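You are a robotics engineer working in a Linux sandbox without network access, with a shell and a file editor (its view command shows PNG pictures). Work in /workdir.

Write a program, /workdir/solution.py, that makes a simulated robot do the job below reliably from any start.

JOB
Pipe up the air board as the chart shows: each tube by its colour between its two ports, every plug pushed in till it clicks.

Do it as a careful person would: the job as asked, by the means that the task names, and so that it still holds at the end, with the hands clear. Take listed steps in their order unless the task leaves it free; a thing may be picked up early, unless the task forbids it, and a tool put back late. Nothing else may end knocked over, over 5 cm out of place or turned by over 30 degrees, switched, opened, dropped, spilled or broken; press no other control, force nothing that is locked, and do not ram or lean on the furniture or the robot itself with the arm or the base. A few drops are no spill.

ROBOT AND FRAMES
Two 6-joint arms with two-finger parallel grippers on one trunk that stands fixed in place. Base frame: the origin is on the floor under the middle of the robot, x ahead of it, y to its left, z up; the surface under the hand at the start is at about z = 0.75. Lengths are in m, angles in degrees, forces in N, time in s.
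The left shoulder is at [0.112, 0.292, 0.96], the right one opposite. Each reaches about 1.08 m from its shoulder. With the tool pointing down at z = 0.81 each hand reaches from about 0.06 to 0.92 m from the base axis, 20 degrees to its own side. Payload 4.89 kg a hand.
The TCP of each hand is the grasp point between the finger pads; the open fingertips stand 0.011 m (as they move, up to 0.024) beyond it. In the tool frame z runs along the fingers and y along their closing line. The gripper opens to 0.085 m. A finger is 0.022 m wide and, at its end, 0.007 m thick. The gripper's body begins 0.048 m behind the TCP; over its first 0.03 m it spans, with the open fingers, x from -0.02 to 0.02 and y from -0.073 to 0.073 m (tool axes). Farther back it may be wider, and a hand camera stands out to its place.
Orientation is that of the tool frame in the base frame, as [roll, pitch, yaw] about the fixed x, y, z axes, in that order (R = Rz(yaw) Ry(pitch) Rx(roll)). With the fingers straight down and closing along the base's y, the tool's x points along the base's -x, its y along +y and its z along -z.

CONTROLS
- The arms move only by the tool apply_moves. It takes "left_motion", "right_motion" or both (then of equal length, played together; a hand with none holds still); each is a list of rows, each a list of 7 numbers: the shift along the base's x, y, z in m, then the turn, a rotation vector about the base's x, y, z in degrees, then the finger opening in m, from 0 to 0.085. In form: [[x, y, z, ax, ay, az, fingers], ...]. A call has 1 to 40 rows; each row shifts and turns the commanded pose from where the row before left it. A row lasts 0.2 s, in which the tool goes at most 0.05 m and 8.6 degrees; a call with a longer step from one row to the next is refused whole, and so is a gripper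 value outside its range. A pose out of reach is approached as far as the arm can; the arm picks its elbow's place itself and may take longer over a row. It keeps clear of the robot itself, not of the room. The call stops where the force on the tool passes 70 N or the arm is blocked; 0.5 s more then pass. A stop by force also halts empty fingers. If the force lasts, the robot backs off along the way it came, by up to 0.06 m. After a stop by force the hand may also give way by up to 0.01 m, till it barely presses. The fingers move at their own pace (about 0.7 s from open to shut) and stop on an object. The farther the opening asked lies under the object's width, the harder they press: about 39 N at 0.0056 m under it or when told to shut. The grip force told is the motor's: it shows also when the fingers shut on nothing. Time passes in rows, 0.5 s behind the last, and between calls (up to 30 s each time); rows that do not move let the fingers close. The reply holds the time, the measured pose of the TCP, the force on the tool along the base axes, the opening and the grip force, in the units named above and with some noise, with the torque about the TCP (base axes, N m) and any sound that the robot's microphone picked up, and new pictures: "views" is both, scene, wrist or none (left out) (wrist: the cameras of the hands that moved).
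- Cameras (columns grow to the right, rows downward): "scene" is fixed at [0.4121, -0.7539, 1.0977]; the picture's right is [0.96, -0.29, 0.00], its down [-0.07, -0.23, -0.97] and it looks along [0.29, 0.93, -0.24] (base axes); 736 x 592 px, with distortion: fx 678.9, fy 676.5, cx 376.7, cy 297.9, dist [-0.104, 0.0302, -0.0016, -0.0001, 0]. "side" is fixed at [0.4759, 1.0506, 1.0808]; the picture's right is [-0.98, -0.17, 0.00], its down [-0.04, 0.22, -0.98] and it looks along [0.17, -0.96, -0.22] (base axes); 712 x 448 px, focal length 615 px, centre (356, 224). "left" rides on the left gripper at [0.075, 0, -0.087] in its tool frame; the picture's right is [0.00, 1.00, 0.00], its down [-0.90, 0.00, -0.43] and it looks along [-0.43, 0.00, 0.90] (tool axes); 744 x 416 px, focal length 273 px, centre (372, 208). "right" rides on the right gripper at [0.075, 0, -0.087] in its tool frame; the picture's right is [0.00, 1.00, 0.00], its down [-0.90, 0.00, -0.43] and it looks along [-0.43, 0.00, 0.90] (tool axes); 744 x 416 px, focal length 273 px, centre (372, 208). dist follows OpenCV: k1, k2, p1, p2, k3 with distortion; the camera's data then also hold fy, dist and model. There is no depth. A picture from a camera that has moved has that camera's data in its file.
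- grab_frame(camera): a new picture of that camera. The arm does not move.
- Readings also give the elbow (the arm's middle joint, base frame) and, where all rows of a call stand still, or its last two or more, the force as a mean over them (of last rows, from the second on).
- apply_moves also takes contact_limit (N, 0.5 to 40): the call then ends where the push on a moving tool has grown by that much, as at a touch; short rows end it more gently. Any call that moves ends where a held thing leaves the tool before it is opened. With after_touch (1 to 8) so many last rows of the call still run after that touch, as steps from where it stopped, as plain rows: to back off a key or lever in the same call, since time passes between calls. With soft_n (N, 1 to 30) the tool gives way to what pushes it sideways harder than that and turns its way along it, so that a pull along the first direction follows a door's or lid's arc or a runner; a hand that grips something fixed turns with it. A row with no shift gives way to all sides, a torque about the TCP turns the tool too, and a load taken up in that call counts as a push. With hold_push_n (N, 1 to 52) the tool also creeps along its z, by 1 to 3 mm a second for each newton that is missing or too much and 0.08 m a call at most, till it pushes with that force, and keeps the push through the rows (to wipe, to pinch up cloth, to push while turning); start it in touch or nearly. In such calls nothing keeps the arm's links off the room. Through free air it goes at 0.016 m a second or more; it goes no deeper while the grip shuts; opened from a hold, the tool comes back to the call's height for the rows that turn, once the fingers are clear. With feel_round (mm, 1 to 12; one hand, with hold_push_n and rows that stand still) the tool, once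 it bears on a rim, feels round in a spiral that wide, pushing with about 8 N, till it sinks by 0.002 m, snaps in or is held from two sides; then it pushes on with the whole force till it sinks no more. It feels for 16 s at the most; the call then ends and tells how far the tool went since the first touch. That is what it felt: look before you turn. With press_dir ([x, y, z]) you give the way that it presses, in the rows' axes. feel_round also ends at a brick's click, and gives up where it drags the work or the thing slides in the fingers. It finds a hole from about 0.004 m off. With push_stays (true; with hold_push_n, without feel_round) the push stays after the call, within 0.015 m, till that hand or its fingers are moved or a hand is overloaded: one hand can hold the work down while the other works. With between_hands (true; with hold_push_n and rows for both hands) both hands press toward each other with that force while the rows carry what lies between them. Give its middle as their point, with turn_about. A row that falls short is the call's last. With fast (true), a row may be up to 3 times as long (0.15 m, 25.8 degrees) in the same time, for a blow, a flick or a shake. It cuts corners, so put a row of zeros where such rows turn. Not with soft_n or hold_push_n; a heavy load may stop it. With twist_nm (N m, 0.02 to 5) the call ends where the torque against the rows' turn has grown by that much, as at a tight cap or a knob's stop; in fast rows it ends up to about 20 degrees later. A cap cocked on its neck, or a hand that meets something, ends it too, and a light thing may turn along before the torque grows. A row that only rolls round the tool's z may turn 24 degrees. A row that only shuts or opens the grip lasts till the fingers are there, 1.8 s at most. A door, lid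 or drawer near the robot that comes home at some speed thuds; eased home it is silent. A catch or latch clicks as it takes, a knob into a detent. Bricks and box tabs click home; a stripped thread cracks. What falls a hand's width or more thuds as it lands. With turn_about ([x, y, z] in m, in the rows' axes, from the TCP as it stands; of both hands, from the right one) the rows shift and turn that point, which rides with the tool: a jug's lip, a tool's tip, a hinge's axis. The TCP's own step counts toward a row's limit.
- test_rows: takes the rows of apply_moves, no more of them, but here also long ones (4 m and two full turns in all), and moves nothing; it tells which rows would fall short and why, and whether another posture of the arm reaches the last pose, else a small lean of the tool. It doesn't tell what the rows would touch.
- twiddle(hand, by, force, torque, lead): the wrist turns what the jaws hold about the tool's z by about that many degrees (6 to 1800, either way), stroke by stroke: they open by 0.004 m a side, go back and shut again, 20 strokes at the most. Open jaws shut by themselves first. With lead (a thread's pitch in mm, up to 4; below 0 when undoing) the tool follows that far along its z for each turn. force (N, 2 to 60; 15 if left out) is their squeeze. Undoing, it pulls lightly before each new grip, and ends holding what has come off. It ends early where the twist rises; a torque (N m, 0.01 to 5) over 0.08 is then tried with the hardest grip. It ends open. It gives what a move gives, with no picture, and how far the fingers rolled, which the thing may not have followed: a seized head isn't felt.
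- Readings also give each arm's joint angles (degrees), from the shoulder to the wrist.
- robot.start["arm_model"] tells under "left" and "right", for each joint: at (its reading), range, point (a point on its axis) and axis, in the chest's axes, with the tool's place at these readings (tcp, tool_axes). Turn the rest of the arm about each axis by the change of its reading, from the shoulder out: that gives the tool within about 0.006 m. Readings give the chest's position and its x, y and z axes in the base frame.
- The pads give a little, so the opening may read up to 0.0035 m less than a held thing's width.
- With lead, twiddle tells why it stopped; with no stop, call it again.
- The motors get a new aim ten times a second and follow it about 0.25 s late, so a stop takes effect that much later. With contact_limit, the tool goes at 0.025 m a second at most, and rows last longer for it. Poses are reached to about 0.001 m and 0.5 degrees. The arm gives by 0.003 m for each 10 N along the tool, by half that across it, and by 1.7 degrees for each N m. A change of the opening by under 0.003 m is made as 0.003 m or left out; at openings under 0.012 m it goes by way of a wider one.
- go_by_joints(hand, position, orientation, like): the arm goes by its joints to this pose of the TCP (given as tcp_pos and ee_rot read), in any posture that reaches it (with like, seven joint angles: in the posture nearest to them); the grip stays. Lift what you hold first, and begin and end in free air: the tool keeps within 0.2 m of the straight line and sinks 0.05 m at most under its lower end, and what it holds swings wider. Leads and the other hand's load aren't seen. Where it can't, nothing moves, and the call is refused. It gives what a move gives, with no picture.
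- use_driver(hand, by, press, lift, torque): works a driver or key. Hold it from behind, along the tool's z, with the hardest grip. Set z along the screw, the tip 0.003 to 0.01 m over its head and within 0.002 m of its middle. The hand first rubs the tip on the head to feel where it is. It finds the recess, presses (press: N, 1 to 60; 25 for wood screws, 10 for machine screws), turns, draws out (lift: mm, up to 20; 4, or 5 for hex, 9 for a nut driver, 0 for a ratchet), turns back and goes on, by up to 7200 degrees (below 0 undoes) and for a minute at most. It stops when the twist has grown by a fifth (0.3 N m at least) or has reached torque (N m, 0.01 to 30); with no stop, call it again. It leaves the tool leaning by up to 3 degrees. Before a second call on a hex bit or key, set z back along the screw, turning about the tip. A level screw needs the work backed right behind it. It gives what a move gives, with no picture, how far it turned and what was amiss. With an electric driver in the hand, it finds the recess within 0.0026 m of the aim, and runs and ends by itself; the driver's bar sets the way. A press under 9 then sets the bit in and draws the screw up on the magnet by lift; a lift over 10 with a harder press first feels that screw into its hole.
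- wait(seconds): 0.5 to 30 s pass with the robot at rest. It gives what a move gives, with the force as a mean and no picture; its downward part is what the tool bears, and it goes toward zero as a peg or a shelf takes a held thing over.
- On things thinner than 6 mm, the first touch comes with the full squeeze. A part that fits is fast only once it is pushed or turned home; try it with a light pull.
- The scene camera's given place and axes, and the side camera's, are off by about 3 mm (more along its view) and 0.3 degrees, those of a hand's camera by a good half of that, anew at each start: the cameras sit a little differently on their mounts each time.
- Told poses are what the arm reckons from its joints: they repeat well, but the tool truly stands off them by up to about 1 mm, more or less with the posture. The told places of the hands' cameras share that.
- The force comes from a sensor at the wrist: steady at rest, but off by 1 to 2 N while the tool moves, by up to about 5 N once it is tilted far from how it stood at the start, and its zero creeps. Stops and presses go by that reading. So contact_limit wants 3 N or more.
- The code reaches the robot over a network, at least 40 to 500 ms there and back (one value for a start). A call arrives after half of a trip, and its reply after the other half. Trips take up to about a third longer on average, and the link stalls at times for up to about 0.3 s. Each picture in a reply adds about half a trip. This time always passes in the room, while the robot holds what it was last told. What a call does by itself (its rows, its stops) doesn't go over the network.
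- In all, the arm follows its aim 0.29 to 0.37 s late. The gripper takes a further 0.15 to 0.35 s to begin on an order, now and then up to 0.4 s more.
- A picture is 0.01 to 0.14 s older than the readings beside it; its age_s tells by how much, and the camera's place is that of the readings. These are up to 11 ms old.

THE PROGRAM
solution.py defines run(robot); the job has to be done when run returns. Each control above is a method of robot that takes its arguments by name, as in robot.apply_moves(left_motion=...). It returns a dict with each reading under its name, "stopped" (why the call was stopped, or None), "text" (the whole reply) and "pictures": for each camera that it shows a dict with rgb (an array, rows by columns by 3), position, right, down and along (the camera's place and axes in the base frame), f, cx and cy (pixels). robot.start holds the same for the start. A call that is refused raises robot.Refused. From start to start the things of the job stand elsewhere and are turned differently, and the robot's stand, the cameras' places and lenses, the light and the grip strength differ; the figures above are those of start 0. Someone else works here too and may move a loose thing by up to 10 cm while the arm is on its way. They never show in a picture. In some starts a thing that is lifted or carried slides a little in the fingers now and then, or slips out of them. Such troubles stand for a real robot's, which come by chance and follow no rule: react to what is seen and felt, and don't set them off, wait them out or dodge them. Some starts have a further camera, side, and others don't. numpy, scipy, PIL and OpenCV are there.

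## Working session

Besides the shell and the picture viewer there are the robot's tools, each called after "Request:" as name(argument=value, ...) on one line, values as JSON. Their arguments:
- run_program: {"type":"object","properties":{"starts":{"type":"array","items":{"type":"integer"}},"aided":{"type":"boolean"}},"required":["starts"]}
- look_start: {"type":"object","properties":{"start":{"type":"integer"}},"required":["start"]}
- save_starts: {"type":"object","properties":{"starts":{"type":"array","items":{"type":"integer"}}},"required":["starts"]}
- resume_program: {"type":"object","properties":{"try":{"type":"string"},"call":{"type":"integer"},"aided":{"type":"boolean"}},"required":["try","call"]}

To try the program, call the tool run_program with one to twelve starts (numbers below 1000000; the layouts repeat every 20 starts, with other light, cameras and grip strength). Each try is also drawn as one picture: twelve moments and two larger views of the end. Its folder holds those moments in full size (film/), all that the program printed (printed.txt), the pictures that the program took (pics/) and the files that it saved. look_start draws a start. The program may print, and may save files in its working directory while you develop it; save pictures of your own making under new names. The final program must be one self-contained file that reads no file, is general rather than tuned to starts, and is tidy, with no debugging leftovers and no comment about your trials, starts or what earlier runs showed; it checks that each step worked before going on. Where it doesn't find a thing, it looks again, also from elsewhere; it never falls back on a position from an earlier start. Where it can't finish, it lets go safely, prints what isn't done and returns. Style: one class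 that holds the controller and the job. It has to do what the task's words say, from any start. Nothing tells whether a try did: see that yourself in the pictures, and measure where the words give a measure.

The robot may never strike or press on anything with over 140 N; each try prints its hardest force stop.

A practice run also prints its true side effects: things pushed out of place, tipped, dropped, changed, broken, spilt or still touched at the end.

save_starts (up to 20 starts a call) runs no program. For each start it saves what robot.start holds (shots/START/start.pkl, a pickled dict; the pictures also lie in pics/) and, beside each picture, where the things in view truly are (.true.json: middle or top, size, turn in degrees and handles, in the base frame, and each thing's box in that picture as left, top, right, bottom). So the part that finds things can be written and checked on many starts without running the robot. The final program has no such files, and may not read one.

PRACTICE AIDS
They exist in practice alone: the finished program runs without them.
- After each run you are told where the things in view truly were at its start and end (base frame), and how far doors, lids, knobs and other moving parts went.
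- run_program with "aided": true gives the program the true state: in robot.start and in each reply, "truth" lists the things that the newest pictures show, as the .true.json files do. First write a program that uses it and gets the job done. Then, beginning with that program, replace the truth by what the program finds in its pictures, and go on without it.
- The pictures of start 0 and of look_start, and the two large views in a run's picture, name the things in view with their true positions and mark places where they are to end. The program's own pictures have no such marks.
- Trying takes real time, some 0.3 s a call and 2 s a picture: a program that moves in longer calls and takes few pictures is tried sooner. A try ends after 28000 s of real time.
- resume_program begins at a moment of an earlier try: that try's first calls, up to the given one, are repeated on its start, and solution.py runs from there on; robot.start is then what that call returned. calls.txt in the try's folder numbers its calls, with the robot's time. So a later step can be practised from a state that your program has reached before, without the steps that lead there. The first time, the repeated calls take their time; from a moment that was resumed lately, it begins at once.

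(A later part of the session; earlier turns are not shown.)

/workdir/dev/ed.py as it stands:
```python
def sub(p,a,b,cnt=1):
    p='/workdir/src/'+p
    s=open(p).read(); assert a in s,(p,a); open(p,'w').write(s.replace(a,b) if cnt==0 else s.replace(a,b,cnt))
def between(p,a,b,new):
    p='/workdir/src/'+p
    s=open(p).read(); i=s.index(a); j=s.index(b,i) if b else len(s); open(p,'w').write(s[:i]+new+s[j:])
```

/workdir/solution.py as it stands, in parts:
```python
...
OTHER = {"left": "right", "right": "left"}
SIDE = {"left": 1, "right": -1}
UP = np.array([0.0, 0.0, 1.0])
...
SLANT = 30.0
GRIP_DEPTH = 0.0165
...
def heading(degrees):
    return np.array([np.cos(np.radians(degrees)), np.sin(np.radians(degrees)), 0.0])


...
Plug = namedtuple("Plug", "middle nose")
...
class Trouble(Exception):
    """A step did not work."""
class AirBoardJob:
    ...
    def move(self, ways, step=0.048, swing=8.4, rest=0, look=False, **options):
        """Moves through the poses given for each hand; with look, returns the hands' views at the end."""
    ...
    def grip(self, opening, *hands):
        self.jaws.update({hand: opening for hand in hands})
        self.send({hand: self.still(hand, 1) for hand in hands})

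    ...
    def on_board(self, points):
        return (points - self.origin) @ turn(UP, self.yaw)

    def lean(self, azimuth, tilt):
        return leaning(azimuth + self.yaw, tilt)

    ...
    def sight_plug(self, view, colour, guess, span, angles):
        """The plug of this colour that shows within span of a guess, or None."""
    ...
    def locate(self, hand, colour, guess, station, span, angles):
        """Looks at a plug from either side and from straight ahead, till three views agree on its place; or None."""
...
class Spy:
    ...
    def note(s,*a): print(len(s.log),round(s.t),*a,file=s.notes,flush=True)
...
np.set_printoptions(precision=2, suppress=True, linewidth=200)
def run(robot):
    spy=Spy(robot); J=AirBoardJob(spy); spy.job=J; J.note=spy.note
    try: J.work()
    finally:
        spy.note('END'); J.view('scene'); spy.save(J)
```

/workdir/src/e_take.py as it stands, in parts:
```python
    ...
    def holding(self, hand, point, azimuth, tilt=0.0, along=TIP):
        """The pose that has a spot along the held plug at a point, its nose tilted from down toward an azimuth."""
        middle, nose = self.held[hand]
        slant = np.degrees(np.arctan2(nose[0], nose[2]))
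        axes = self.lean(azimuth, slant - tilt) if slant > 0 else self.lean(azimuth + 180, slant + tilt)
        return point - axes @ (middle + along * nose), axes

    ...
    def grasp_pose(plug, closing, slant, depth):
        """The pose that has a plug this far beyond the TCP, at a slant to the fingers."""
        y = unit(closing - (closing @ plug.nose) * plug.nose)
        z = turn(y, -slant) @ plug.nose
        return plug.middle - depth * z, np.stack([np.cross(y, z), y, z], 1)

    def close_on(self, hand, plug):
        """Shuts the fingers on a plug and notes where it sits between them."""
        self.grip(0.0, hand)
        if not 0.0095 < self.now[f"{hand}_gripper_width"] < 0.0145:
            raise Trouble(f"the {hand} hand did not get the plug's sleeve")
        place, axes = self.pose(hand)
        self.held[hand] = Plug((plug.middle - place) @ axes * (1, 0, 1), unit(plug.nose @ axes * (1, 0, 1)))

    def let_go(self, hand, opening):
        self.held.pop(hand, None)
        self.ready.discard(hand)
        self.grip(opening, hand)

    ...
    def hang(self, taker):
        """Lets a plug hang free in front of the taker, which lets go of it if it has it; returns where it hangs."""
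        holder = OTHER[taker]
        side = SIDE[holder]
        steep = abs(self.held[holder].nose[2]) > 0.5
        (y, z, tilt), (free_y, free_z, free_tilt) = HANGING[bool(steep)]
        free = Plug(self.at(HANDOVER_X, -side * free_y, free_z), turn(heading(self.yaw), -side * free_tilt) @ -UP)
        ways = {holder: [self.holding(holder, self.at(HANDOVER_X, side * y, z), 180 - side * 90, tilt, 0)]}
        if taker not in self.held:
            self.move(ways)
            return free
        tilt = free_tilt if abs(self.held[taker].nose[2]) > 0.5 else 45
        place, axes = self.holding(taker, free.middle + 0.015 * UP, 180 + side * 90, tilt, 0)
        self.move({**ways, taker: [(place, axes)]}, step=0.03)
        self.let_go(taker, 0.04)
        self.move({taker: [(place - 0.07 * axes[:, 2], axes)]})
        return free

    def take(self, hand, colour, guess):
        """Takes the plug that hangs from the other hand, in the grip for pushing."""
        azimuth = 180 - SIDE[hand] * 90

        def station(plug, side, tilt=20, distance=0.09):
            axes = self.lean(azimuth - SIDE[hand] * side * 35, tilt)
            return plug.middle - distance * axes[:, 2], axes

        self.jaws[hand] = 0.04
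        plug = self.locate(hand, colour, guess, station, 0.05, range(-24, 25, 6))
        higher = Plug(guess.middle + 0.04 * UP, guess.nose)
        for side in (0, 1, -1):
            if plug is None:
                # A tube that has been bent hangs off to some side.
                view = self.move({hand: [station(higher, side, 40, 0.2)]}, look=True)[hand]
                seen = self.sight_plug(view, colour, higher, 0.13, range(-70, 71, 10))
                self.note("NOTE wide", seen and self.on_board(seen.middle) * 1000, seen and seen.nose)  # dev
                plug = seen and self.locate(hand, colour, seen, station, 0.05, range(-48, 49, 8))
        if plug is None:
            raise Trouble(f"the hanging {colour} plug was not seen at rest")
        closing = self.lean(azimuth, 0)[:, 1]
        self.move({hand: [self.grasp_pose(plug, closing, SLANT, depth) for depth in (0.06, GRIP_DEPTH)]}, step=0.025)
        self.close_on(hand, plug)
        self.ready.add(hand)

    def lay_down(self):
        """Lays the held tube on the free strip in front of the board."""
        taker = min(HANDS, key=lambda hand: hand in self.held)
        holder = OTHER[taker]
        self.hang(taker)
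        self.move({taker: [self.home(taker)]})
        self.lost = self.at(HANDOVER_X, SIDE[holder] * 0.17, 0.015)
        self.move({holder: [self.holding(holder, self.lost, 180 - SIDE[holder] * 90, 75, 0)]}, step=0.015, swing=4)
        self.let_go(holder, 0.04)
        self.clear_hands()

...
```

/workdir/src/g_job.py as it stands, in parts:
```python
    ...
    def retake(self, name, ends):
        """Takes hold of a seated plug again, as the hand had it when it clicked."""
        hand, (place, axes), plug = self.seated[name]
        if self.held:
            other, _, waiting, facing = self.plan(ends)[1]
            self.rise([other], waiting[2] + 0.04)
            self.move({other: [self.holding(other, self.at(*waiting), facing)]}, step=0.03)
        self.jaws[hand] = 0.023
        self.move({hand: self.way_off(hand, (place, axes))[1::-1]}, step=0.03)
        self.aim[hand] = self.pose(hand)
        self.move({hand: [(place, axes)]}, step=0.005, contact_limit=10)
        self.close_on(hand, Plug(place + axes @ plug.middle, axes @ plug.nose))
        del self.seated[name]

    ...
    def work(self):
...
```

```bash
cd /workdir/dev && python3 - <<'E'
from ed import *
p='e_take.py'
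between(p,'''        tilt = free_tilt if''','    def take(','''        grip = self.held[taker].nose
        tilt = free_tilt if abs(grip[2]) > 0.5 else 45
        place, axes = self.holding(taker, free.middle + 0.015 * UP, 180 + side * 90, tilt, 0)
        self.move({**ways, taker: [(place, axes)]}, step=0.03)
        self.let_go(taker, 0.04)
        back = place - 0.07 * axes[:, 2]
        # A wrist that faces the other way has to turn back by way of the middle of its range.
        self.move({taker: [(back, axes)] + ([(back + 0.03 * UP, self.lean(180, 0))] if grip[0] < 0 else [])})
        return free

''')
between(p,'    def take(','    def lay_down','''    def hanging_plug(self, hand, colour, guess):
        """The plug that hangs from the other hand; one on a bent tube is looked for from farther back."""
        def station(plug, side, tilt=20, distance=0.09):
            axes = self.lean(180 - SIDE[hand] * (90 + side * 35), tilt)
            return plug.middle - distance * axes[:, 2], axes

        def clear_of_board(plug):
            return plug is not None and self.on_board(plug.middle)[0] < -0.2

        plug = self.locate(hand, colour, guess, station, 0.05, range(-24, 25, 6))
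        if clear_of_board(plug):
            return plug
        place, axes = self.aim[OTHER[hand]]
        away = -0.04 * heading(self.yaw)
        guess = Plug(guess.middle + away + 0.04 * UP, guess.nose)
        for side in (0, 1, -1):
            ways = {hand: [station(guess, side, 40, 0.2)], OTHER[hand]: [(place + away, axes)]}
            plug = self.sight_plug(self.move(ways, look=True)[hand], colour, guess, 0.13, range(-70, 71, 10))
            self.note("NOTE wide", plug and self.on_board(plug.middle) * 1000, plug and plug.nose)  # dev
            if clear_of_board(plug):
                plug = self.locate(hand, colour, plug, station, 0.05, range(-48, 49, 8))
                if clear_of_board(plug):
                    return plug
        raise Trouble(f"the hanging {colour} plug was not seen at rest")

    def take(self, hand, colour, guess):
        """Takes the plug that hangs from the other hand, in the grip for pushing."""
        self.jaws[hand] = 0.04
        plug = self.hanging_plug(hand, colour, guess)
        closing = self.lean(180 - SIDE[hand] * 90, 0)[:, 1]
        self.move({hand: [self.grasp_pose(plug, closing, SLANT, depth) for depth in (0.06, GRIP_DEPTH)]}, step=0.025)
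        self.close_on(hand, plug)
        self.ready.add(hand)

''')
p='g_job.py'
sub(p,'self.jaws[hand] = 0.023','self.jaws[hand] = 0.032')
sub(p,'step=0.005, contact_limit=10','step=0.005, contact_limit=7')
open('../src/z_run.py','w').write('''

def run(robot):
    AirBoardJob(robot).work()
''')
E
cat > final.sh <<'E'
#!/bin/bash
# clean build
cd /workdir; cat src/[a-z]_*.py | grep -v '# dev$' > solution.py; python3 -c "import ast;ast.parse(open('solution.py').read())"; wc -l solution.py; awk 'length>120' solution.py | wc -l
E
chmod +x final.sh; ./final.sh; cd ..; ls src; awk 'length>120 {print FILENAME": "FNR": "length}' src/*.py | head -30; sed -n '/def lookout/,/def hang(/p' solution.py;  sed -n '/the job$/,$p' solution.py
```

```text
1012 solution.py
6
a_head.py
b_motion.py
c_board.py
c_chart.py
d_plugs.py
e_take.py
f_connect.py
g_job.py
z_run.py
src/c_board.py: 106: 123
src/c_chart.py: 47: 121
src/c_chart.py: 54: 122
src/d_plugs.py: 102: 124
src/d_plugs.py: 113: 124
src/e_take.py: 103: 150
src/f_connect.py: 62: 135
src/f_connect.py: 93: 126
src/f_connect.py: 100: 131
src/g_job.py: 44: 193
    def lookout(self, hand, x, y, z, tilt=0):
        return self.at(x, SIDE[hand] * y, z), self.lean(180, tilt)

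    def home(self, hand):
        return self.lookout(hand, *LOOKOUTS[0][:2], CLEAR_HEIGHT)

    def loose_plugs(self, view, colour, middle):
        """(merit, plug) for the plugs of a colour that lie round a point, clear of the board's blocks."""
        found = []
        spots = self.spot_plugs(view, middle, heading(0), heading(90), (0.14, 0.2), range(0, 360, 10))
        for score, _, plug in [spot for spot in spots if spot[1] == colour][:6]:
            x, y, _ = self.on_board(plug.middle)
            if abs(y) < 0.18 and -0.165 < x < 0.12:
                continue
            across = np.cross(plug.nose, UP)
            plug, match = self.fit_plug([(view, PLUG_EDGES)], plug, [0.001 * across, 0.001 * plug.nose], 0.06 * across)
            misses = sum(np.linalg.norm(plug.middle - place) < 0.015 for place in self.missed)
            found.append((score * match * 0.5 ** misses, plug))
        return found

    def find_tube(self, colour):
        """A loose plug of this colour: the plainest, or the nearest to where a tube was lost."""
        self.jaws.update({hand: 0.023 for hand in HANDS})
        places = list(LOOKOUTS)
        if self.lost is not None:
            x, y, _ = self.on_board(self.lost)
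            places.sort(key=lambda place: np.hypot(place[0] - x, place[1] - abs(y)))
        found = []
        for x, y, z in places:
            views = self.move({hand: [self.lookout(hand, x, y, z)] for hand in HANDS}, look=True)
            for hand, view in views.items():
                found += self.loose_plugs(view, colour, self.at(x - 0.03, SIDE[hand] * y, SLEEVE_RADIUS))
            plain = [plug for merit, plug in found if merit > 0.38]
            if plain and self.lost is not None:
                return min(plain, key=lambda plug: np.linalg.norm((plug.middle - self.lost)[:2]))
            if any(merit > 0.7 for merit, _ in found):
                break
        if not found:
            raise Trouble(f"no loose {colour} tube was found")
        return max(found, key=lambda spot: spot[0])[1]

    def pick(self, colour, plug):
        """Picks a lying plug up from above, with the hand on its side."""
        hand = "left" if self.on_board(plug.middle)[1] > 0 else "right"
        slant = 90 if plug.nose @ heading(self.yaw) < 0.3 else -90

        def closing(plug):
            return np.sign(slant) * unit(np.cross(plug.nose, UP))

        def station(plug, side):
            level = Plug(plug.middle, unit(plug.nose * (1, 1, 0)))
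            place, axes = self.grasp_pose(level, closing(level), slant, 0.11 if side else 0.07)
            return place + 0.05 * side * SIDE[hand] * axes[:, 1], axes

        self.move({hand: [station(plug, 1)], OTHER[hand]: [self.home(OTHER[hand])]})
        self.missed.append(plug.middle)
        plug = self.locate(hand, colour, plug, station, 0.02, range(-12, 13, 6))
        if plug is None or abs(self.on_board(plug.middle)[2]) > 0.03 or abs(plug.nose[2]) > 0.5:
            raise Trouble(f"no {colour} plug lies where one seemed to be")
        line = closing(plug)
        x, y, _ = self.on_board(plug.middle)
        if abs(y) < 0.225 and -0.2 < x < 0.16:
            line = line - 0.11 * UP * (line @ heading(self.yaw + 90 * np.sign(y)))
        reply = self.move({hand: [self.grasp_pose(plug, line, slant, 0.033)]}, step=0.005, contact_limit=5)
        if not reply["stopped"]:
            reply = self.move({hand: [self.grasp_pose(plug, line, slant, 0.014)]}, step=0.003, contact_limit=4)
        place, axes = self.pose(hand)
        if (plug.middle - place) @ axes[:, 2] > 0.0225:
            raise Trouble(f"something is in the way of the {colour} plug")
        if reply["stopped"]:
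            self.move({hand: [(place + 0.001 * UP, axes)]})
        self.close_on(hand, plug)
        self.missed.pop()

    def withdraw(self):
        """Brings the tube that one hand holds to the free strip in front of the board."""
        (hand,) = self.held
        side = SIDE[hand]
        place, axes = self.pose(hand)
        x, y, z = self.on_board(place)
        in_lane = abs(y) > 0.19 and x < -0.1 and z < 0.05 and self.held_plug(hand).nose @ heading(self.yaw) < -0.95
        if in_lane:
            way = [(self.at(-0.2, y, 0.22), axes), (self.at(-0.3, y, 0.29), axes)]
        else:
            # With the plug level, its tube hangs down clear of the hand.
            tilt = -60 if abs(self.held[hand].nose[2]) > 0.5 else 0
            way = [(self.at(x, y, 0.42), axes), (self.at(-0.3, side * 0.2, 0.42), self.lean(180, tilt))]
        aside = self.at(HANDOVER_X, -side * 0.24, 0.22), self.lean(180 + side * 55, 20)
        self.move({hand: [(place + 0.04 * UP, axes)] + way, OTHER[hand]: [self.aim[OTHER[hand]], aside]})

    def hang(self, taker):
    # ---------------------------------------------------------------- the job

    def clear_hands(self):
        """Opens the hands that hold nothing and sends them to their own sides."""
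        for hand in HANDS:
            if hand not in self.held:
                if self.jaws[hand] == 0:
                    self.let_go(hand, 0.021)
                if self.on_board(self.pose(hand)[0])[2] < CLEAR_HEIGHT - 0.02:
                    self.move({hand: self.way_off(hand, self.pose(hand))[:2]}, step=0.03)
                self.move({hand: [self.home(hand)]})

    def rise(self, hands, height):
        """Lifts hands straight up, all by as much, till the lowest is at a height."""
        lift = max(height - min(self.on_board(self.pose(hand)[0])[2] for hand in hands), 0.001)
        self.move({hand: [(self.pose(hand)[0] + lift * UP, self.pose(hand)[1])] for hand in hands}, step=0.025)

    def retake(self, name, ends):
        """Takes hold of a seated plug again, as the hand had it when it clicked."""
        hand, (place, axes), plug = self.seated[name]
        if self.held:
            other, _, waiting, facing = self.plan(ends)[1]
            self.rise([other], waiting[2] + 0.04)
            self.move({other: [self.holding(other, self.at(*waiting), facing)]}, step=0.03)
        self.jaws[hand] = 0.032
        self.move({hand: self.way_off(hand, (place, axes))[1::-1]}, step=0.03)
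        self.aim[hand] = self.pose(hand)
        self.move({hand: [(place, axes)]}, step=0.005, contact_limit=7)
        self.close_on(hand, Plug(place + axes @ plug.middle, axes @ plug.nose))
        del self.seated[name]

    def bring_back(self):
        """Brings the tube that the hands hold to the front of the board."""
        if len(self.held) == 1:
            self.withdraw()
        elif any(self.on_board(self.pose(hand)[0])[0] > -0.22 for hand in self.held):
            self.rise(HANDS, CARRY_HEIGHT + 0.04)
            self.move({hand: [self.before_board(hand)] for hand in HANDS}, step=0.035)

    def inspect(self):
        """Looks down on the board, and strikes off each plug whose port shows open."""
        views = self.move({hand: [self.lookout(hand, 0.0, 0.12, CLEAR_HEIGHT - 0.01)] for hand in HANDS}, look=True)
        floor = 0.8 if self.popped else 0.88
        out = [name for name in self.seated
               if any(self.port_pixel(view, self.ports[name], floor) is not None for view in views.values())]
        if self.popped and not out:
            out = list(self.seated)[-2:-1]
        self.popped = False
        for name in out:
            print(f"the plug has come out of port {name}")
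            del self.seated[name]
        self.clear_hands()

    def open_links(self):
        return [link for link in self.links if not set(link[1:]) <= set(self.seated)]

    def fit_next(self, afresh):
        """Goes on with the first tube that is not in yet; a half-fitted one is taken out and fitted anew."""
        colour, *ends = self.open_links()[0]
        for name in set(ends) & set(self.seated):
            self.retake(name, ends)
        self.bring_back()
        self.popped = False
        if afresh and self.held:
            self.lay_down()
        self.gather(colour)
        self.connect(ends)

    def pipe_up(self):
        """Fits the tubes, those at the back first, till the pictures show all of them in."""
        self.survey()
        self.links = sorted(self.read_chart(), key=lambda link: min((-PORTS[name][0], abs(PORTS[name][1]), name)
                                                                    for name in link[1:]))
        troubles = running = 0
        while troubles < TROUBLES_ALLOWED:
            try:
                self.clear_hands()
                if self.seated and not self.held:
                    self.inspect()
                if not self.open_links():
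                    return
                self.fit_next(afresh=running % 4 == 3)
                running = 0
            except Trouble as trouble:
                print(trouble)
                troubles, running = troubles + 1, running + 1
                self.now.update(self.robot.wait(seconds=2))
                self.slipped()
        raise Trouble("too many steps failed")

    def give_up(self):
        """Lays down what the hands hold, or else lets go of it, and clears the hands."""
        try:
            self.clear_hands()
            if self.held and not any(set(ends) & set(self.seated) for _, *ends in self.open_links()):
                self.bring_back()
                self.lay_down()
        except Trouble as trouble:
            print(trouble)
        try:
            self.held.clear()
            self.clear_hands()
        except Trouble as trouble:
            print(trouble)

    def work(self):
        try:
            self.pipe_up()
            print("every tube is in")
        except Trouble as trouble:
            print(trouble)
            if self.links:
                self.give_up()
            undone = ", ".join(f"{colour} {a}-{b}" for colour, a, b in self.open_links())
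            print(f"not done: {undone if self.links else 'any of the tubes'}")


def run(robot):
    AirBoardJob(robot).work()
```

```bash
cd /workdir && wc -l src/*.py solution.py && cat dev/final.sh
```

```text
   140 src/a_head.py
   122 src/b_motion.py
   112 src/c_board.py
    60 src/c_chart.py
   162 src/d_plugs.py
   201 src/e_take.py
   103 src/f_connect.py
   120 src/g_job.py
     4 src/z_run.py
  1012 solution.py
  2036 total
#!/bin/bash
# clean build
cd /workdir; cat src/[a-z]_*.py | grep -v '# dev$' > solution.py; python3 -c "import ast;ast.parse(open('solution.py').read())"; wc -l solution.py; awk 'length>120' solution.py | wc -l
```

```bash
cd /workdir && sed -n 1,520p solution.py
```

```text
"""Pipes up the air board: every tube between the two ports that the chart gives for its colour."""
from collections import namedtuple
from itertools import combinations, cycle, product

import cv2
import numpy as np
from scipy.ndimage import maximum_filter
from scipy.optimize import least_squares
from scipy.spatial import cKDTree
from scipy.spatial.transform import Rotation

HANDS = ("left", "right")
OTHER = {"left": "right", "right": "left"}
SIDE = {"left": 1, "right": -1}
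UP = np.array([0.0, 0.0, 1.0])

# The board's make, in its own frame: x away from the robot, y to the left, z up from the mat.
PORTS = {
    "P": (-0.115, 0.051, 0.0505), "A": (-0.115, 0.017, 0.0505),
    "B": (-0.115, -0.017, 0.0505), "X": (-0.115, -0.051, 0.0505),
    "S": (-0.070, 0.135, 0.0605), "T": (-0.070, -0.135, 0.0455),
    "1": (-0.015, 0.089, 0.0435), "2": (-0.015, 0.055, 0.0435), "3": (-0.015, 0.021, 0.0435),
    "4": (-0.015, -0.021, 0.0435), "5": (-0.015, -0.055, 0.0435), "6": (-0.015, -0.089, 0.0435),
    "C": (0.085, 0.120, 0.0585), "D": (0.085, 0.080, 0.0585),
    "E": (0.085, -0.080, 0.0585), "F": (0.085, -0.120, 0.0585),
}
TABLE_Z = 0.75
MAT_THICKNESS = 0.0085

# The chart leans behind the board; its diagram is a plan of the board with a ring for each port.
CHART_FOOT, CHART_TOP = (0.2, 0.0, -0.0065), (0.315, 0.0, 0.2285)

# A plug along its axis, from the middle of its white sleeve toward the tip of its stem.
SLEEVE_RADIUS, STEM_RADIUS, COLLAR_RADIUS = 0.0065, 0.003, 0.0058
COLLAR_END, SLEEVE_BACK, SLEEVE_FRONT, TIP = -0.014, -0.012, 0.012, 0.027
SEATED_DEPTH = 0.0145
PLUG_EDGES = ("stem", "front", "back", "tube", "tip", "shoulder", "collar")
# Each colour as the logarithms of its red, green and blue over those of white, less their mean.
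HUES = {"red": (0.67, -0.33, -0.35), "yellow": (0.42, 0.25, -0.68),
        "blue": (-0.63, 0.14, 0.5), "black": (0.0, 0.0, 0.0)}

# The grip for pushing: the fingers slant to the plug, so that the tube runs clear of the palm.
SLANT = 30.0
GRIP_DEPTH = 0.0165
FINGER_ROW = 228

HANDOVER_X = -0.27
# Held plug (y, z, tilt) and free plug (y on the other side, z, tilt), for a steep grip and for a level one.
HANGING = {True: ((0.089, 0.204, 25), (0.072, 0.079, 14)), False: ((0.053, 0.272, 70), (0.088, 0.076, 8))}
CARRY_HEIGHT, CLEAR_HEIGHT = 0.19, 0.24
LOOKOUTS = ((-0.11, 0.26, 0.17), (-0.27, 0.12, 0.17), (-0.28, 0.34, 0.17), (0.11, 0.28, 0.17))
PROBES = 0.001 * np.array([(0, 0), (2, 0), (-2, 0), (1, 1.8), (-1, -1.8), (1, -1.8), (-1, 1.8),
                           (4, 0), (-4, 0), (6, 0), (-6, 0)])
TROUBLES_ALLOWED = 20


def unit(v):
    return v / np.linalg.norm(v, axis=-1, keepdims=True)


def turn(axis, degrees):
    """The rotation matrix for a turn about an axis."""
    return Rotation.from_rotvec(unit(np.asarray(axis, float)) * degrees, degrees=True).as_matrix()


def heading(degrees):
    return np.array([np.cos(np.radians(degrees)), np.sin(np.radians(degrees)), 0.0])


def leaning(azimuth, tilt):
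    """Tool axes with the wrist tilted toward an azimuth; the hand's camera is on that side."""
    return turn(UP, azimuth - 180) @ turn((0, 1, 0), -tilt) @ np.diag([-1.0, 1.0, -1.0])


def project(view, points):
    """Pixels of base frame points (..., 3) in a picture."""
    local = (points - view["origin"]) @ view["axes"]
    depth = np.maximum(local[..., 2], 1e-3)
    x, y = local[..., 0] / depth, local[..., 1] / depth
    if view.get("dist") is not None:
        k1, k2, p1, p2, k3 = view["dist"]
        r = np.minimum(x * x + y * y, 4.0)
        gain = 1 + r * (k1 + r * (k2 + r * k3))
        x, y = (x * gain + 2 * p1 * x * y + p2 * (r + 2 * x * x),
                y * gain + p1 * (r + 2 * y * y) + 2 * p2 * x * y)
    return np.stack([view["cx"] - 0.5 + view["f"] * x,
                     view["cy"] - 0.5 + view.get("fy", view["f"]) * y], -1)


def colours_at(view, points):
    """The picture's colours at a grid of base frame points (rows, columns, 3); black outside it."""
    pixels = project(view, points).astype(np.float32)
    return cv2.remap(view["image"], pixels[..., 0], pixels[..., 1], cv2.INTER_LINEAR)


def plane_grid(middle, first, second, half, step):
    """Points of a plane round a middle, rows along the first direction, columns along the second."""
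    a, b = (np.arange(-round(h / step), round(h / step) + 1) * step for h in half)
    return middle + a[:, None, None] * first + b[None, :, None] * second


def peaks(score, floor, apart, most):
    """Rows and columns of the best local maxima."""
    found = np.argwhere((score == maximum_filter(score, apart)) & (score > floor))
    return found[np.argsort(-score[tuple(found.T)])][:most]


def ramp(value, zero, one):
    return np.clip((value - zero) / (one - zero), 0, 1)


def colour_name(tint):
    """The tube colour nearest to a tint: the logarithms of red, green and blue over those of white."""
    return min(HUES, key=lambda name: np.linalg.norm(tint - tint.mean() - HUES[name]))


def likeness(image, pattern, inside, noise):
    """For each pixel, the correlation of the image round it with a pattern, within a mask."""
    pattern = (pattern - pattern[inside].mean()) * inside
    mean = inside.astype(np.float32) / inside.sum()
    spread = cv2.filter2D(image ** 2, -1, mean) - cv2.filter2D(image, -1, mean) ** 2
    match = cv2.filter2D(image, -1, (pattern / np.sqrt((pattern ** 2).sum() * inside.sum())).astype(np.float32))
    return match / np.sqrt(np.maximum(spread, 0) + noise ** 2)


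def radii(reach, step):
    """The distances from the middle of a square of pixels."""
    steps = np.arange(-round(reach / step), round(reach / step) + 1) * step
    return np.hypot(steps[:, None], steps[None, :])


Plug = namedtuple("Plug", "middle nose")
Seat = namedtuple("Seat", "hand pose plug")


class Trouble(Exception):
    """A step did not work."""


class AirBoardJob:
    def __init__(self, robot):
        self.robot = robot
        self.now = dict(robot.start)
        self.aim = {hand: self.pose(hand) for hand in HANDS}
        self.jaws = {hand: min(self.now[f"{hand}_gripper_width"], 0.085) for hand in HANDS}
        self.mount = {hand: np.zeros(6) for hand in HANDS}
        self.origin, self.yaw, self.ports = None, 0.0, {}
        self.links, self.seated = [], {}
        self.held, self.ready = {}, set()
        self.lost, self.missed = None, []
        self.offsets = {hand: [np.zeros(3)] for hand in HANDS}
        self.popped = False

    # ------------------------------------------------------------------ arms

    def pose(self, hand):
        axes = Rotation.from_euler("xyz", self.now[f"{hand}_ee_rot"], degrees=True).as_matrix()
        return np.array(self.now[f"{hand}_tcp_pos"], float), axes

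    def send(self, rows, **options):
        """Plays rows for one or both hands, and keeps the readings and the commanded poses."""
        motions = {f"{hand}_motion": [[float(v) for v in row] for row in part] for hand, part in rows.items()}
        try:
            reply = self.robot.apply_moves(**motions, **options)
        except self.robot.Refused as refusal:
            raise Trouble(f"a move was refused: {refusal}") from None
        self.now.update(reply)
        self.popped |= "pop" in str(reply.get("heard"))
        for hand, part in rows.items():
            place, axes = self.aim[hand]
            if not reply["stopped"]:
                share = 1.0
            elif "row's line" in reply["stopped"]:
                way = np.sum(part, 0)[:3]
                share = (self.pose(hand)[0] - place) @ way / max(way @ way, 1e-9)
            else:
                (place, axes), share = self.pose(hand), 0.0
            for row in part:
                place = place + share * row[:3]
                axes = Rotation.from_rotvec(share * row[3:6], degrees=True).as_matrix() @ axes
            self.aim[hand] = (place, axes)
        slipped = self.slipped()
        if slipped:
            raise Trouble(f"the plug slipped out of the {slipped[0]} hand")
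        return reply

    def slipped(self):
        """Notes and returns the hands whose fingers have closed on less than a plug's sleeve."""
        hands = [hand for hand in self.held if self.now[f"{hand}_gripper_width"] < 0.009]
        for hand in hands:
            self.lost = self.pose(hand)[0]
            self.ready.discard(hand)
            del self.held[hand]
        return hands

    def rows_through(self, ways, step, swing):
        """Rows that lead the hands through their lists of poses, reaching each one together."""
        rows = {hand: [] for hand in ways}
        last = {hand: self.aim[hand] for hand in ways}
        for k in range(max(map(len, ways.values()))):
            legs = {}
            for hand, way in ways.items():
                place, axes = way[min(k, len(way) - 1)]
                spin = Rotation.from_matrix(axes @ last[hand][1].T).as_rotvec(degrees=True)
                legs[hand] = np.concatenate([place - last[hand][0], spin])
                last[hand] = (place, axes)
            count = max(max(np.linalg.norm(leg[:3]) / step, np.linalg.norm(leg[3:]) / swing) for leg in legs.values())
            count = max(1, int(np.ceil(count)))
            for hand, leg in legs.items():
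                rows[hand] += [np.append(leg / count, self.jaws[hand])] * count
        return rows

    def still(self, hand, count):
        return [np.append(np.zeros(6), self.jaws[hand])] * count

    def move(self, ways, step=0.048, swing=8.4, rest=0, look=False, **options):
        """Moves through the poses given for each hand; with look, returns the hands' views at the end."""
        rows = self.rows_through(ways, step, swing)
        rows = {hand: part + self.still(hand, max(rest, 2 * look)) for hand, part in rows.items()}
        count = len(next(iter(rows.values())))
        for first in range(0, count, 40):
            views = "wrist" if look and first + 40 >= count else "none"
            reply = self.send({hand: part[first:first + 40] for hand, part in rows.items()}, views=views, **options)
            if reply["stopped"]:
                if "contact_limit" in options:
                    return reply
                raise Trouble(f"a move was stopped: {reply['stopped']}")
        for hand in ways if "contact_limit" not in options else ():
            short = np.linalg.norm(self.pose(hand)[0] - self.aim[hand][0])
            if short > 0.004:
                self.aim[hand] = self.pose(hand)
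            if short > 0.01:
                raise Trouble(f"the {hand} hand fell short of its aim")
        if look:
            return {hand: self.view(hand, reply["pictures"].get(hand)) for hand in ways}
        return reply

    def grip(self, opening, *hands):
        self.jaws.update({hand: opening for hand in hands})
        self.send({hand: self.still(hand, 1) for hand in hands})

    # --------------------------------------------------------------- cameras

    def view(self, camera, picture=None):
        """A picture (a new one unless given) with its camera's corrected place and axes."""
        if picture is None:
            picture = self.robot.grab_frame(camera=camera)["pictures"][camera]
        axes = np.stack([picture["right"], picture["down"], picture["along"]], 1).astype(float)
        view = dict(picture, camera=camera, told_axes=axes, image=np.asarray(picture["rgb"], np.float32),
                    opening=self.now.get(f"{camera}_gripper_width"))
        return self.mounted(view, self.mount.get(camera, np.zeros(6)))

    def glance(self, hand):
        """A hand's view after a moment at rest."""
        return self.view(hand, self.send({hand: self.still(hand, 2)}, views="wrist")["pictures"].get(hand))

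    @staticmethod
    def mounted(view, mount):
        axes = view["told_axes"]
        return dict(view, origin=view["position"] + axes @ mount[:3],
                    axes=axes @ Rotation.from_rotvec(mount[3:]).as_matrix())

    # ------------------------------------------------------------- the board

    def at(self, x, y, z):
        """A point of the board's frame in the base frame."""
        return self.origin + turn(UP, self.yaw) @ (x, y, z)

    def on_board(self, points):
        return (points - self.origin) @ turn(UP, self.yaw)

    def lean(self, azimuth, tilt):
        return leaning(azimuth + self.yaw, tilt)

    @staticmethod
    def collar_match(view, grid, step):
        """How much each point of a level grid looks like the middle of a port's blue collar."""
        colours = colours_at(view, grid)
        radius = radii(0.0056, step)
        pattern = np.clip((radius - 0.0037) / max(step, 0.0008) + 0.5, 0, 1)
        return likeness(colours[..., 2] - colours[..., 0], pattern, radius < 0.0056, 4)

    def spot_board(self, view):
        """The board's origin and yaw from the pattern of its ports, with the number that agree."""
        step, model = 0.001, np.array(list(PORTS.values()))
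        floor = TABLE_Z + MAT_THICKNESS
        middle = np.array([*view["origin"][:2], floor + model[:, 2].mean()]) + 0.15 * view["axes"][:, 2] * (1, 1, 0)
        grid = plane_grid(middle, heading(0), heading(90), (0.3, 0.45), step)
        rays = grid[tuple(peaks(self.collar_match(view, grid, step), 0.3, 13, 60).T)] - view["origin"]
        if len(rays) < 6:
            return 0, None, None
        reach = (floor + model[None, :, 2] - view["origin"][2]) / rays[:, None, 2]
        seen = view["origin"] + rays[:, None] * reach[..., None]
        best = (0, None, None)
        for yaw in np.arange(-30.0, 30.5, 1.0):
            votes = (seen - model @ turn(UP, yaw).T).reshape(-1, 3)
            tree = cKDTree(votes)
            near = max(tree.query_ball_point(votes, 0.004), key=len)
            origin = votes[near].mean(0)
            count = len(near) - np.linalg.norm(votes[near] - origin, axis=1).mean() / 0.004
            if count > best[0]:
                best = (count, origin, yaw)
        return best

    def find_board(self):
        found = [self.spot_board(self.view(hand, self.now["pictures"].get(hand))) for hand in HANDS]
        places = [(0.62, 0.12), (0.72, 0.12), (0.52, 0.12), (0.62, 0.32), (0.62, 0.14)]
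        for x, y in places:
            if max(count for count, _, _ in found) > 7:
                break
            views = self.move({hand: [(np.array([x, SIDE[hand] * y, 1.04]), leaning(180, -15))] for hand in HANDS},
                              look=True)
            found += [self.spot_board(view) for view in views.values()]
        count, self.origin, self.yaw = max(found, key=lambda result: result[0])
        if count <= 7:
            raise Trouble("the air board was not found")
        self.ports = {name: self.at(*place) for name, place in PORTS.items()}

    def port_pixel(self, view, place, floor=0.72):
        """Where the port near a place shows in a picture, or None if it is not plain to see."""
        step = 0.00025
        grid = plane_grid(place, heading(0), heading(90), (0.012, 0.012), step)
        match = self.collar_match(view, grid, step)[23:-23, 23:-23]
        i, j = np.unravel_index(match.argmax(), match.shape)
        if match[i, j] < floor or min(i, j) == 0 or max(i, j) == len(match) - 1:
            return None
        shift = [0.5 * (a - c) / (a - 2 * b + c) for a, b, c in (match[i - 1:i + 2, j], match[i, j - 1:j + 2])]
        return project(view, grid[i + 23, j + 23] + np.array([*shift, 0]) * step)

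    def measure_board(self, views):
        """Fits the board's pose, each port's place and the cameras' mounts to all the views."""
        model = np.array(list(PORTS.values()))
        sightings = []
        for view in views:
            pixels = {k: self.port_pixel(view, place) for k, place in enumerate(self.ports.values())}
            pixels = {k: pixel for k, pixel in pixels.items() if pixel is not None}
            if len(pixels) >= 4:
                sightings.append((view, list(pixels), np.array(list(pixels.values()))))

        def unpack(x):
            mounts = dict(zip(HANDS, x[:12].reshape(2, 6)))
            origin, yaw = self.origin + x[12:15], self.yaw + np.degrees(x[15])
            return mounts, origin, yaw, origin + (model + x[16:64].reshape(-1, 3)) @ turn(UP, yaw).T

        def misfit(x):
            mounts, _, _, ports = unpack(x)
            sways = x[64:].reshape(-1, 3)
            parts = [(project(self.mounted(view, mounts[view["camera"]]), ports[which] + sway) - pixels).ravel() / 0.15
                     for (view, which, pixels), sway in zip(sightings, sways)]
            return np.concatenate(parts + [x[:12] / np.tile([0.0015] * 3 + [0.003] * 3, 2),
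                                           x[16:64] / 0.0003, x[64:] / 0.0002])

        if any(sum(view["camera"] == hand for view, _, _ in sightings) < 2 for hand in HANDS):
            return False
        fit = least_squares(misfit, np.zeros(64 + 3 * len(sightings)), loss="soft_l1", x_scale=1e-3, max_nfev=12)
        self.mount, self.origin, self.yaw, ports = unpack(fit.x)
        self.ports = dict(zip(PORTS, ports))
        return np.median(np.abs(fit.fun)) < 2

    def survey(self):
        """Looks at the ports with both hands from several sides."""
        self.find_board()
        for rise in (0.0, 0.04, 0.08):
            views = []
            for x, y, z, azimuth, tilt in ((0.02, 0.13, 0.20, 180, -20), (-0.03, 0.13, 0.14, 95, 10),
                                           (-0.13, 0.12, 0.15, 160, 25)):
                ways = {hand: [(self.at(x, SIDE[hand] * y, z + rise), self.lean(180 + SIDE[hand] * (azimuth - 180), tilt))]
                        for hand in HANDS}
                views += self.move(ways, look=True).values()
            if self.measure_board(views):
                return
        raise Trouble("the ports could not be measured")


    # ------------------------------------------------------------- the chart

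    @staticmethod
    def diagram_rings(image):
        """The pixel (row, column) of each port's ring in an upright picture of the chart, 1 mm to the pixel."""
        radius = radii(11, 1)
        pattern = np.exp(-(radius - 7) ** 2 / 3) - np.exp(-(radius - 9.5) ** 2 / 3) - 0.5 * (radius < 4.5)
        match = likeness(image.mean(-1), pattern, radius < 11.5, 0.04)
        wide = cv2.dilate(match, np.ones((5, 5)))
        plan = -1000 * np.array(list(PORTS.values()))[:, :2]
        best = (-np.inf, None)
        for scale, angle in product(np.arange(0.62, 0.9, 0.015), range(-6, 7, 2)):
            steps = np.round(scale * plan @ turn(UP, angle)[:2, :2]).astype(int)
            steps -= steps.min(0)
            rows, columns = wide.shape - steps.max(0)
            total = sum(wide[i:i + rows, j:j + columns] for i, j in steps)
            if total.max() > best[0]:
                best = (total.max(), steps + np.unravel_index(total.argmax(), total.shape))
        rings = best[1]
        padded, basis = np.pad(match, 4), np.column_stack([plan, np.ones(len(plan))])
        for _ in range(2):
            found = [(i - 4, j - 4) + np.array(divmod(padded[i:i + 9, j:j + 9].argmax(), 9))
                     for i, j in np.clip(np.round(rings).astype(int), 0, np.array(match.shape) - 1)]
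            rings = basis @ np.linalg.lstsq(basis, np.array(found), rcond=None)[0]
        return rings

    def read_diagram(self, view):
        """The (colour, port, port) of each line that plainly shows on the chart in a view."""
        foot, top = self.at(*CHART_FOOT), self.at(*CHART_TOP)
        grid = plane_grid((foot + top) / 2, unit(foot - top), heading(self.yaw - 90), (0.16, 0.24), 0.001)
        image = np.log(colours_at(view, grid) + 10)
        rings = self.diagram_rings(image)
        (low, left), (high, right) = rings.min(0).astype(int), rings.max(0).astype(int)
        paper = np.percentile(image[max(low, 0):high, max(left, 0):right], 75, axis=(0, 1))
        lines = []
        for (a, start), (b, end) in combinations(zip(PORTS, rings), 2):
            points = np.linspace(start, end, int(np.linalg.norm(end - start)))
            points = points[np.linalg.norm(points[:, None] - rings, axis=-1).min(1) > 11.5]
            if len(points) < 12:
                continue
            across = unit(end - start)[::-1] * (1, -1)
            strips = (points + np.array([0, -5.5, 5.5])[:, None, None] * across).astype(np.float32)
            line, *sides = cv2.remap(image, strips[..., 1], strips[..., 0], cv2.INTER_LINEAR)
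            contrast = np.min([np.linalg.norm(line - side, axis=-1) for side in sides], 0)
            lines.append((np.percentile(contrast, 30), colour_name(2.5 * (np.median(line, 0) - paper)), a, b))
        return {line[1:] for line in lines if line[0] > 0.13}

    def read_chart(self):
        """Reads the chart till two views agree on one line for every port."""
        readings = []
        for x, y, z, tilt in ((0.0, 0.12, 0.26, 52), (0.05, 0.12, 0.22, 60), (-0.08, 0.14, 0.3, 50), (0.0, 0.2, 0.2, 60)):
            views = self.move({hand: [self.lookout(hand, x, y, z, tilt)] for hand in HANDS}, look=True)
            for links in map(self.read_diagram, views.values()):
                if links in readings and sorted(name for _, *ends in links for name in ends) == sorted(PORTS):
                    return links
                readings.append(links)
        raise Trouble("the chart could not be read")
    # ---------------------------------------------------------- seeing plugs

    @staticmethod
    def spot_plugs(view, middle, first, second, half, angles):
        """(score, colour, plug) for plugs in or near a plane, best first; angles count from its first direction."""
        step, rim = 0.001, 31
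        grid = plane_grid(middle, first, second, np.add(half, rim * step), step)
        image = np.log(cv2.GaussianBlur(colours_at(view, grid), (0, 0), 0.8) + 10)
        size = lambda difference: np.sqrt(np.einsum("...k,...k", difference, difference))
        darkest = image.min(-1)
        likely = cv2.dilate(darkest, np.ones((15, 15))) - darkest > 0.45
        likely = cv2.dilate(likely.astype(np.uint8), np.ones((33, 33))) > 0
        likely &= image.max(-1) - darkest < 0.5
        pixels = project(view, grid)
        likely &= (pixels > 8).all(-1) & (pixels < np.array(view["image"].shape[1::-1]) - 8).all(-1)
        likely &= (pixels[..., 1] < FINGER_ROW) | (np.abs(pixels[..., 0] - view["cx"]) < 700 * view["opening"])
        rows, columns = np.argwhere(likely[rim:-rim, rim:-rim]).T + rim
        best, best_angle, tints = np.zeros(darkest.shape), np.zeros(darkest.shape), np.zeros(image.shape)
        for angle in angles:
            cos, sin = heading(angle)[:2]

            def at(along, across=0.0, source=image):
                return source[i + round(along * cos - across * sin), j + round(along * sin + across * cos)]

            i, j = rows, columns
            dim = np.maximum(at(-15, 0, darkest), at(-23, 0, darkest))
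            keep = np.minimum(at(-7, 0, darkest), at(7, 0, darkest)) - dim > 0.35
            i, j = rows[keep], columns[keep]
            sleeve = [at(along, across) for along in (-7, 0, 7) for across in (-3, 3)]
            white = sum(sleeve) / len(sleeve)
            tube, stem = (at(-19) + at(-23) + at(-27)) / 3, (at(17) + at(20) + at(23)) / 3
            score = ramp(sum(size(part - white) for part in sleeve) / len(sleeve), 0.6, 0.05)
            score *= ramp(size(stem - white), 1.6, 0.7)
            score *= np.tanh(np.minimum(size(tube - at(-23, 7)), size(tube - at(-23, -7))) / 0.6)
            score *= np.tanh(size(at(-15) - at(-8)) / 1.2) * np.tanh(size(at(-15, 3) + at(-15, -3) - 2 * white) / 2)
            score *= 0.2 + 0.8 * np.tanh(np.minimum(size(stem - at(20, 7)), size(stem - at(20, -7))) / 0.25)
            score *= 0.6 + 0.4 * np.tanh((size(white - at(0, 9.5)) + size(white - at(0, -9.5))) / 0.6)
            better = score > best[i, j]
            where = i[better], j[better]
            best[where], best_angle[where] = score[better], angle
            tints[where] = ((at(-15) + tube) / 2 - white)[better]
        found = []
        for where in map(tuple, peaks(best, 0.08, 21, 24)):
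            nose = heading(best_angle[where])[:2] @ np.array([first, second])
            found.append((best[where], colour_name(tints[where]), Plug(grid[where], nose)))
        return found

    @staticmethod
    def outline(view, middles, noses, girths, parts):
        """For each guess, points on the named edges of a plug and the directions across those edges."""
        sight = unit(view["origin"] - middles)
        sideways = unit(np.cross(noses, sight))
        facing = np.cross(sideways, noses)
        toward = np.sign((noses * sight).sum(-1))[:, None, None]
        middles, noses, sideways, facing, girths = (v[:, None] for v in (middles, noses, sideways, facing, girths))
        share = np.linspace(0, 1, 5)[None, :, None]
        edges = []
        flanks = {"stem": (STEM_RADIUS, SLEEVE_FRONT + 0.004, TIP - 0.002),
                  "front": (SLEEVE_RADIUS, 0.002, SLEEVE_FRONT - 0.001),
                  "back": (SLEEVE_RADIUS, SLEEVE_BACK + 0.003, -0.002),
                  "tube": (STEM_RADIUS, COLLAR_END - 0.009, COLLAR_END - 0.004)}
        for name, (radius, start, end) in flanks.items():
            if name in parts:
                axis = middles + noses * (start + share * (end - start))
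                edges += [(axis + sign * (radius + girths) * sideways, sideways) for sign in (-1, 1)]
        rims = {"tip": (TIP, STEM_RADIUS - 0.0006, -toward, 40), "shoulder": (SLEEVE_FRONT, SLEEVE_RADIUS, 1, 25),
                "collar": (SLEEVE_BACK, COLLAR_RADIUS, 1, 40)}
        for name, (along, radius, near, arc) in rims.items():
            if name in parts:
                angle = np.radians(arc * (2 * share - 1))
                rim = radius * (near * np.cos(angle) * facing + np.sin(angle) * sideways)
                edges.append((middles + noses * along + rim, noses))
        points = np.stack([points for points, _ in edges], 1)
        return points, np.stack([np.broadcast_to(across, points[:, 0].shape) for _, across in edges], 1)

    def outline_score(self, view, guesses, parts, blur):
        """How well each guess's outline lies on edges of the picture: about 1 for a perfect match."""
        slopes = view.setdefault("slopes", {})
        if blur not in slopes:
            smooth = cv2.GaussianBlur(np.log(view["image"] + 20), (0, 0), blur)
            slopes[blur] = [cv2.Sobel(smooth, cv2.CV_32F, dx, 1 - dx, ksize=1, scale=blur + 0.7) for dx in (1, 0)]
        points, across = self.outline(view, *guesses, parts)
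        pixels = project(view, points)
        normals = unit(project(view, points + 1e-4 * across) - pixels)
        where = pixels.reshape(len(pixels), -1, 2).astype(np.float32)
        slope = sum(cv2.remap(image, where, None, cv2.INTER_CUBIC).reshape(*pixels.shape[:-1], 3) * normals[..., [k]]
                    for k, image in enumerate(slopes[blur]))
        strength = np.linalg.norm(slope.mean(2), axis=-1)
        return np.log1p(strength / 0.15).mean(1) / 1.5
```

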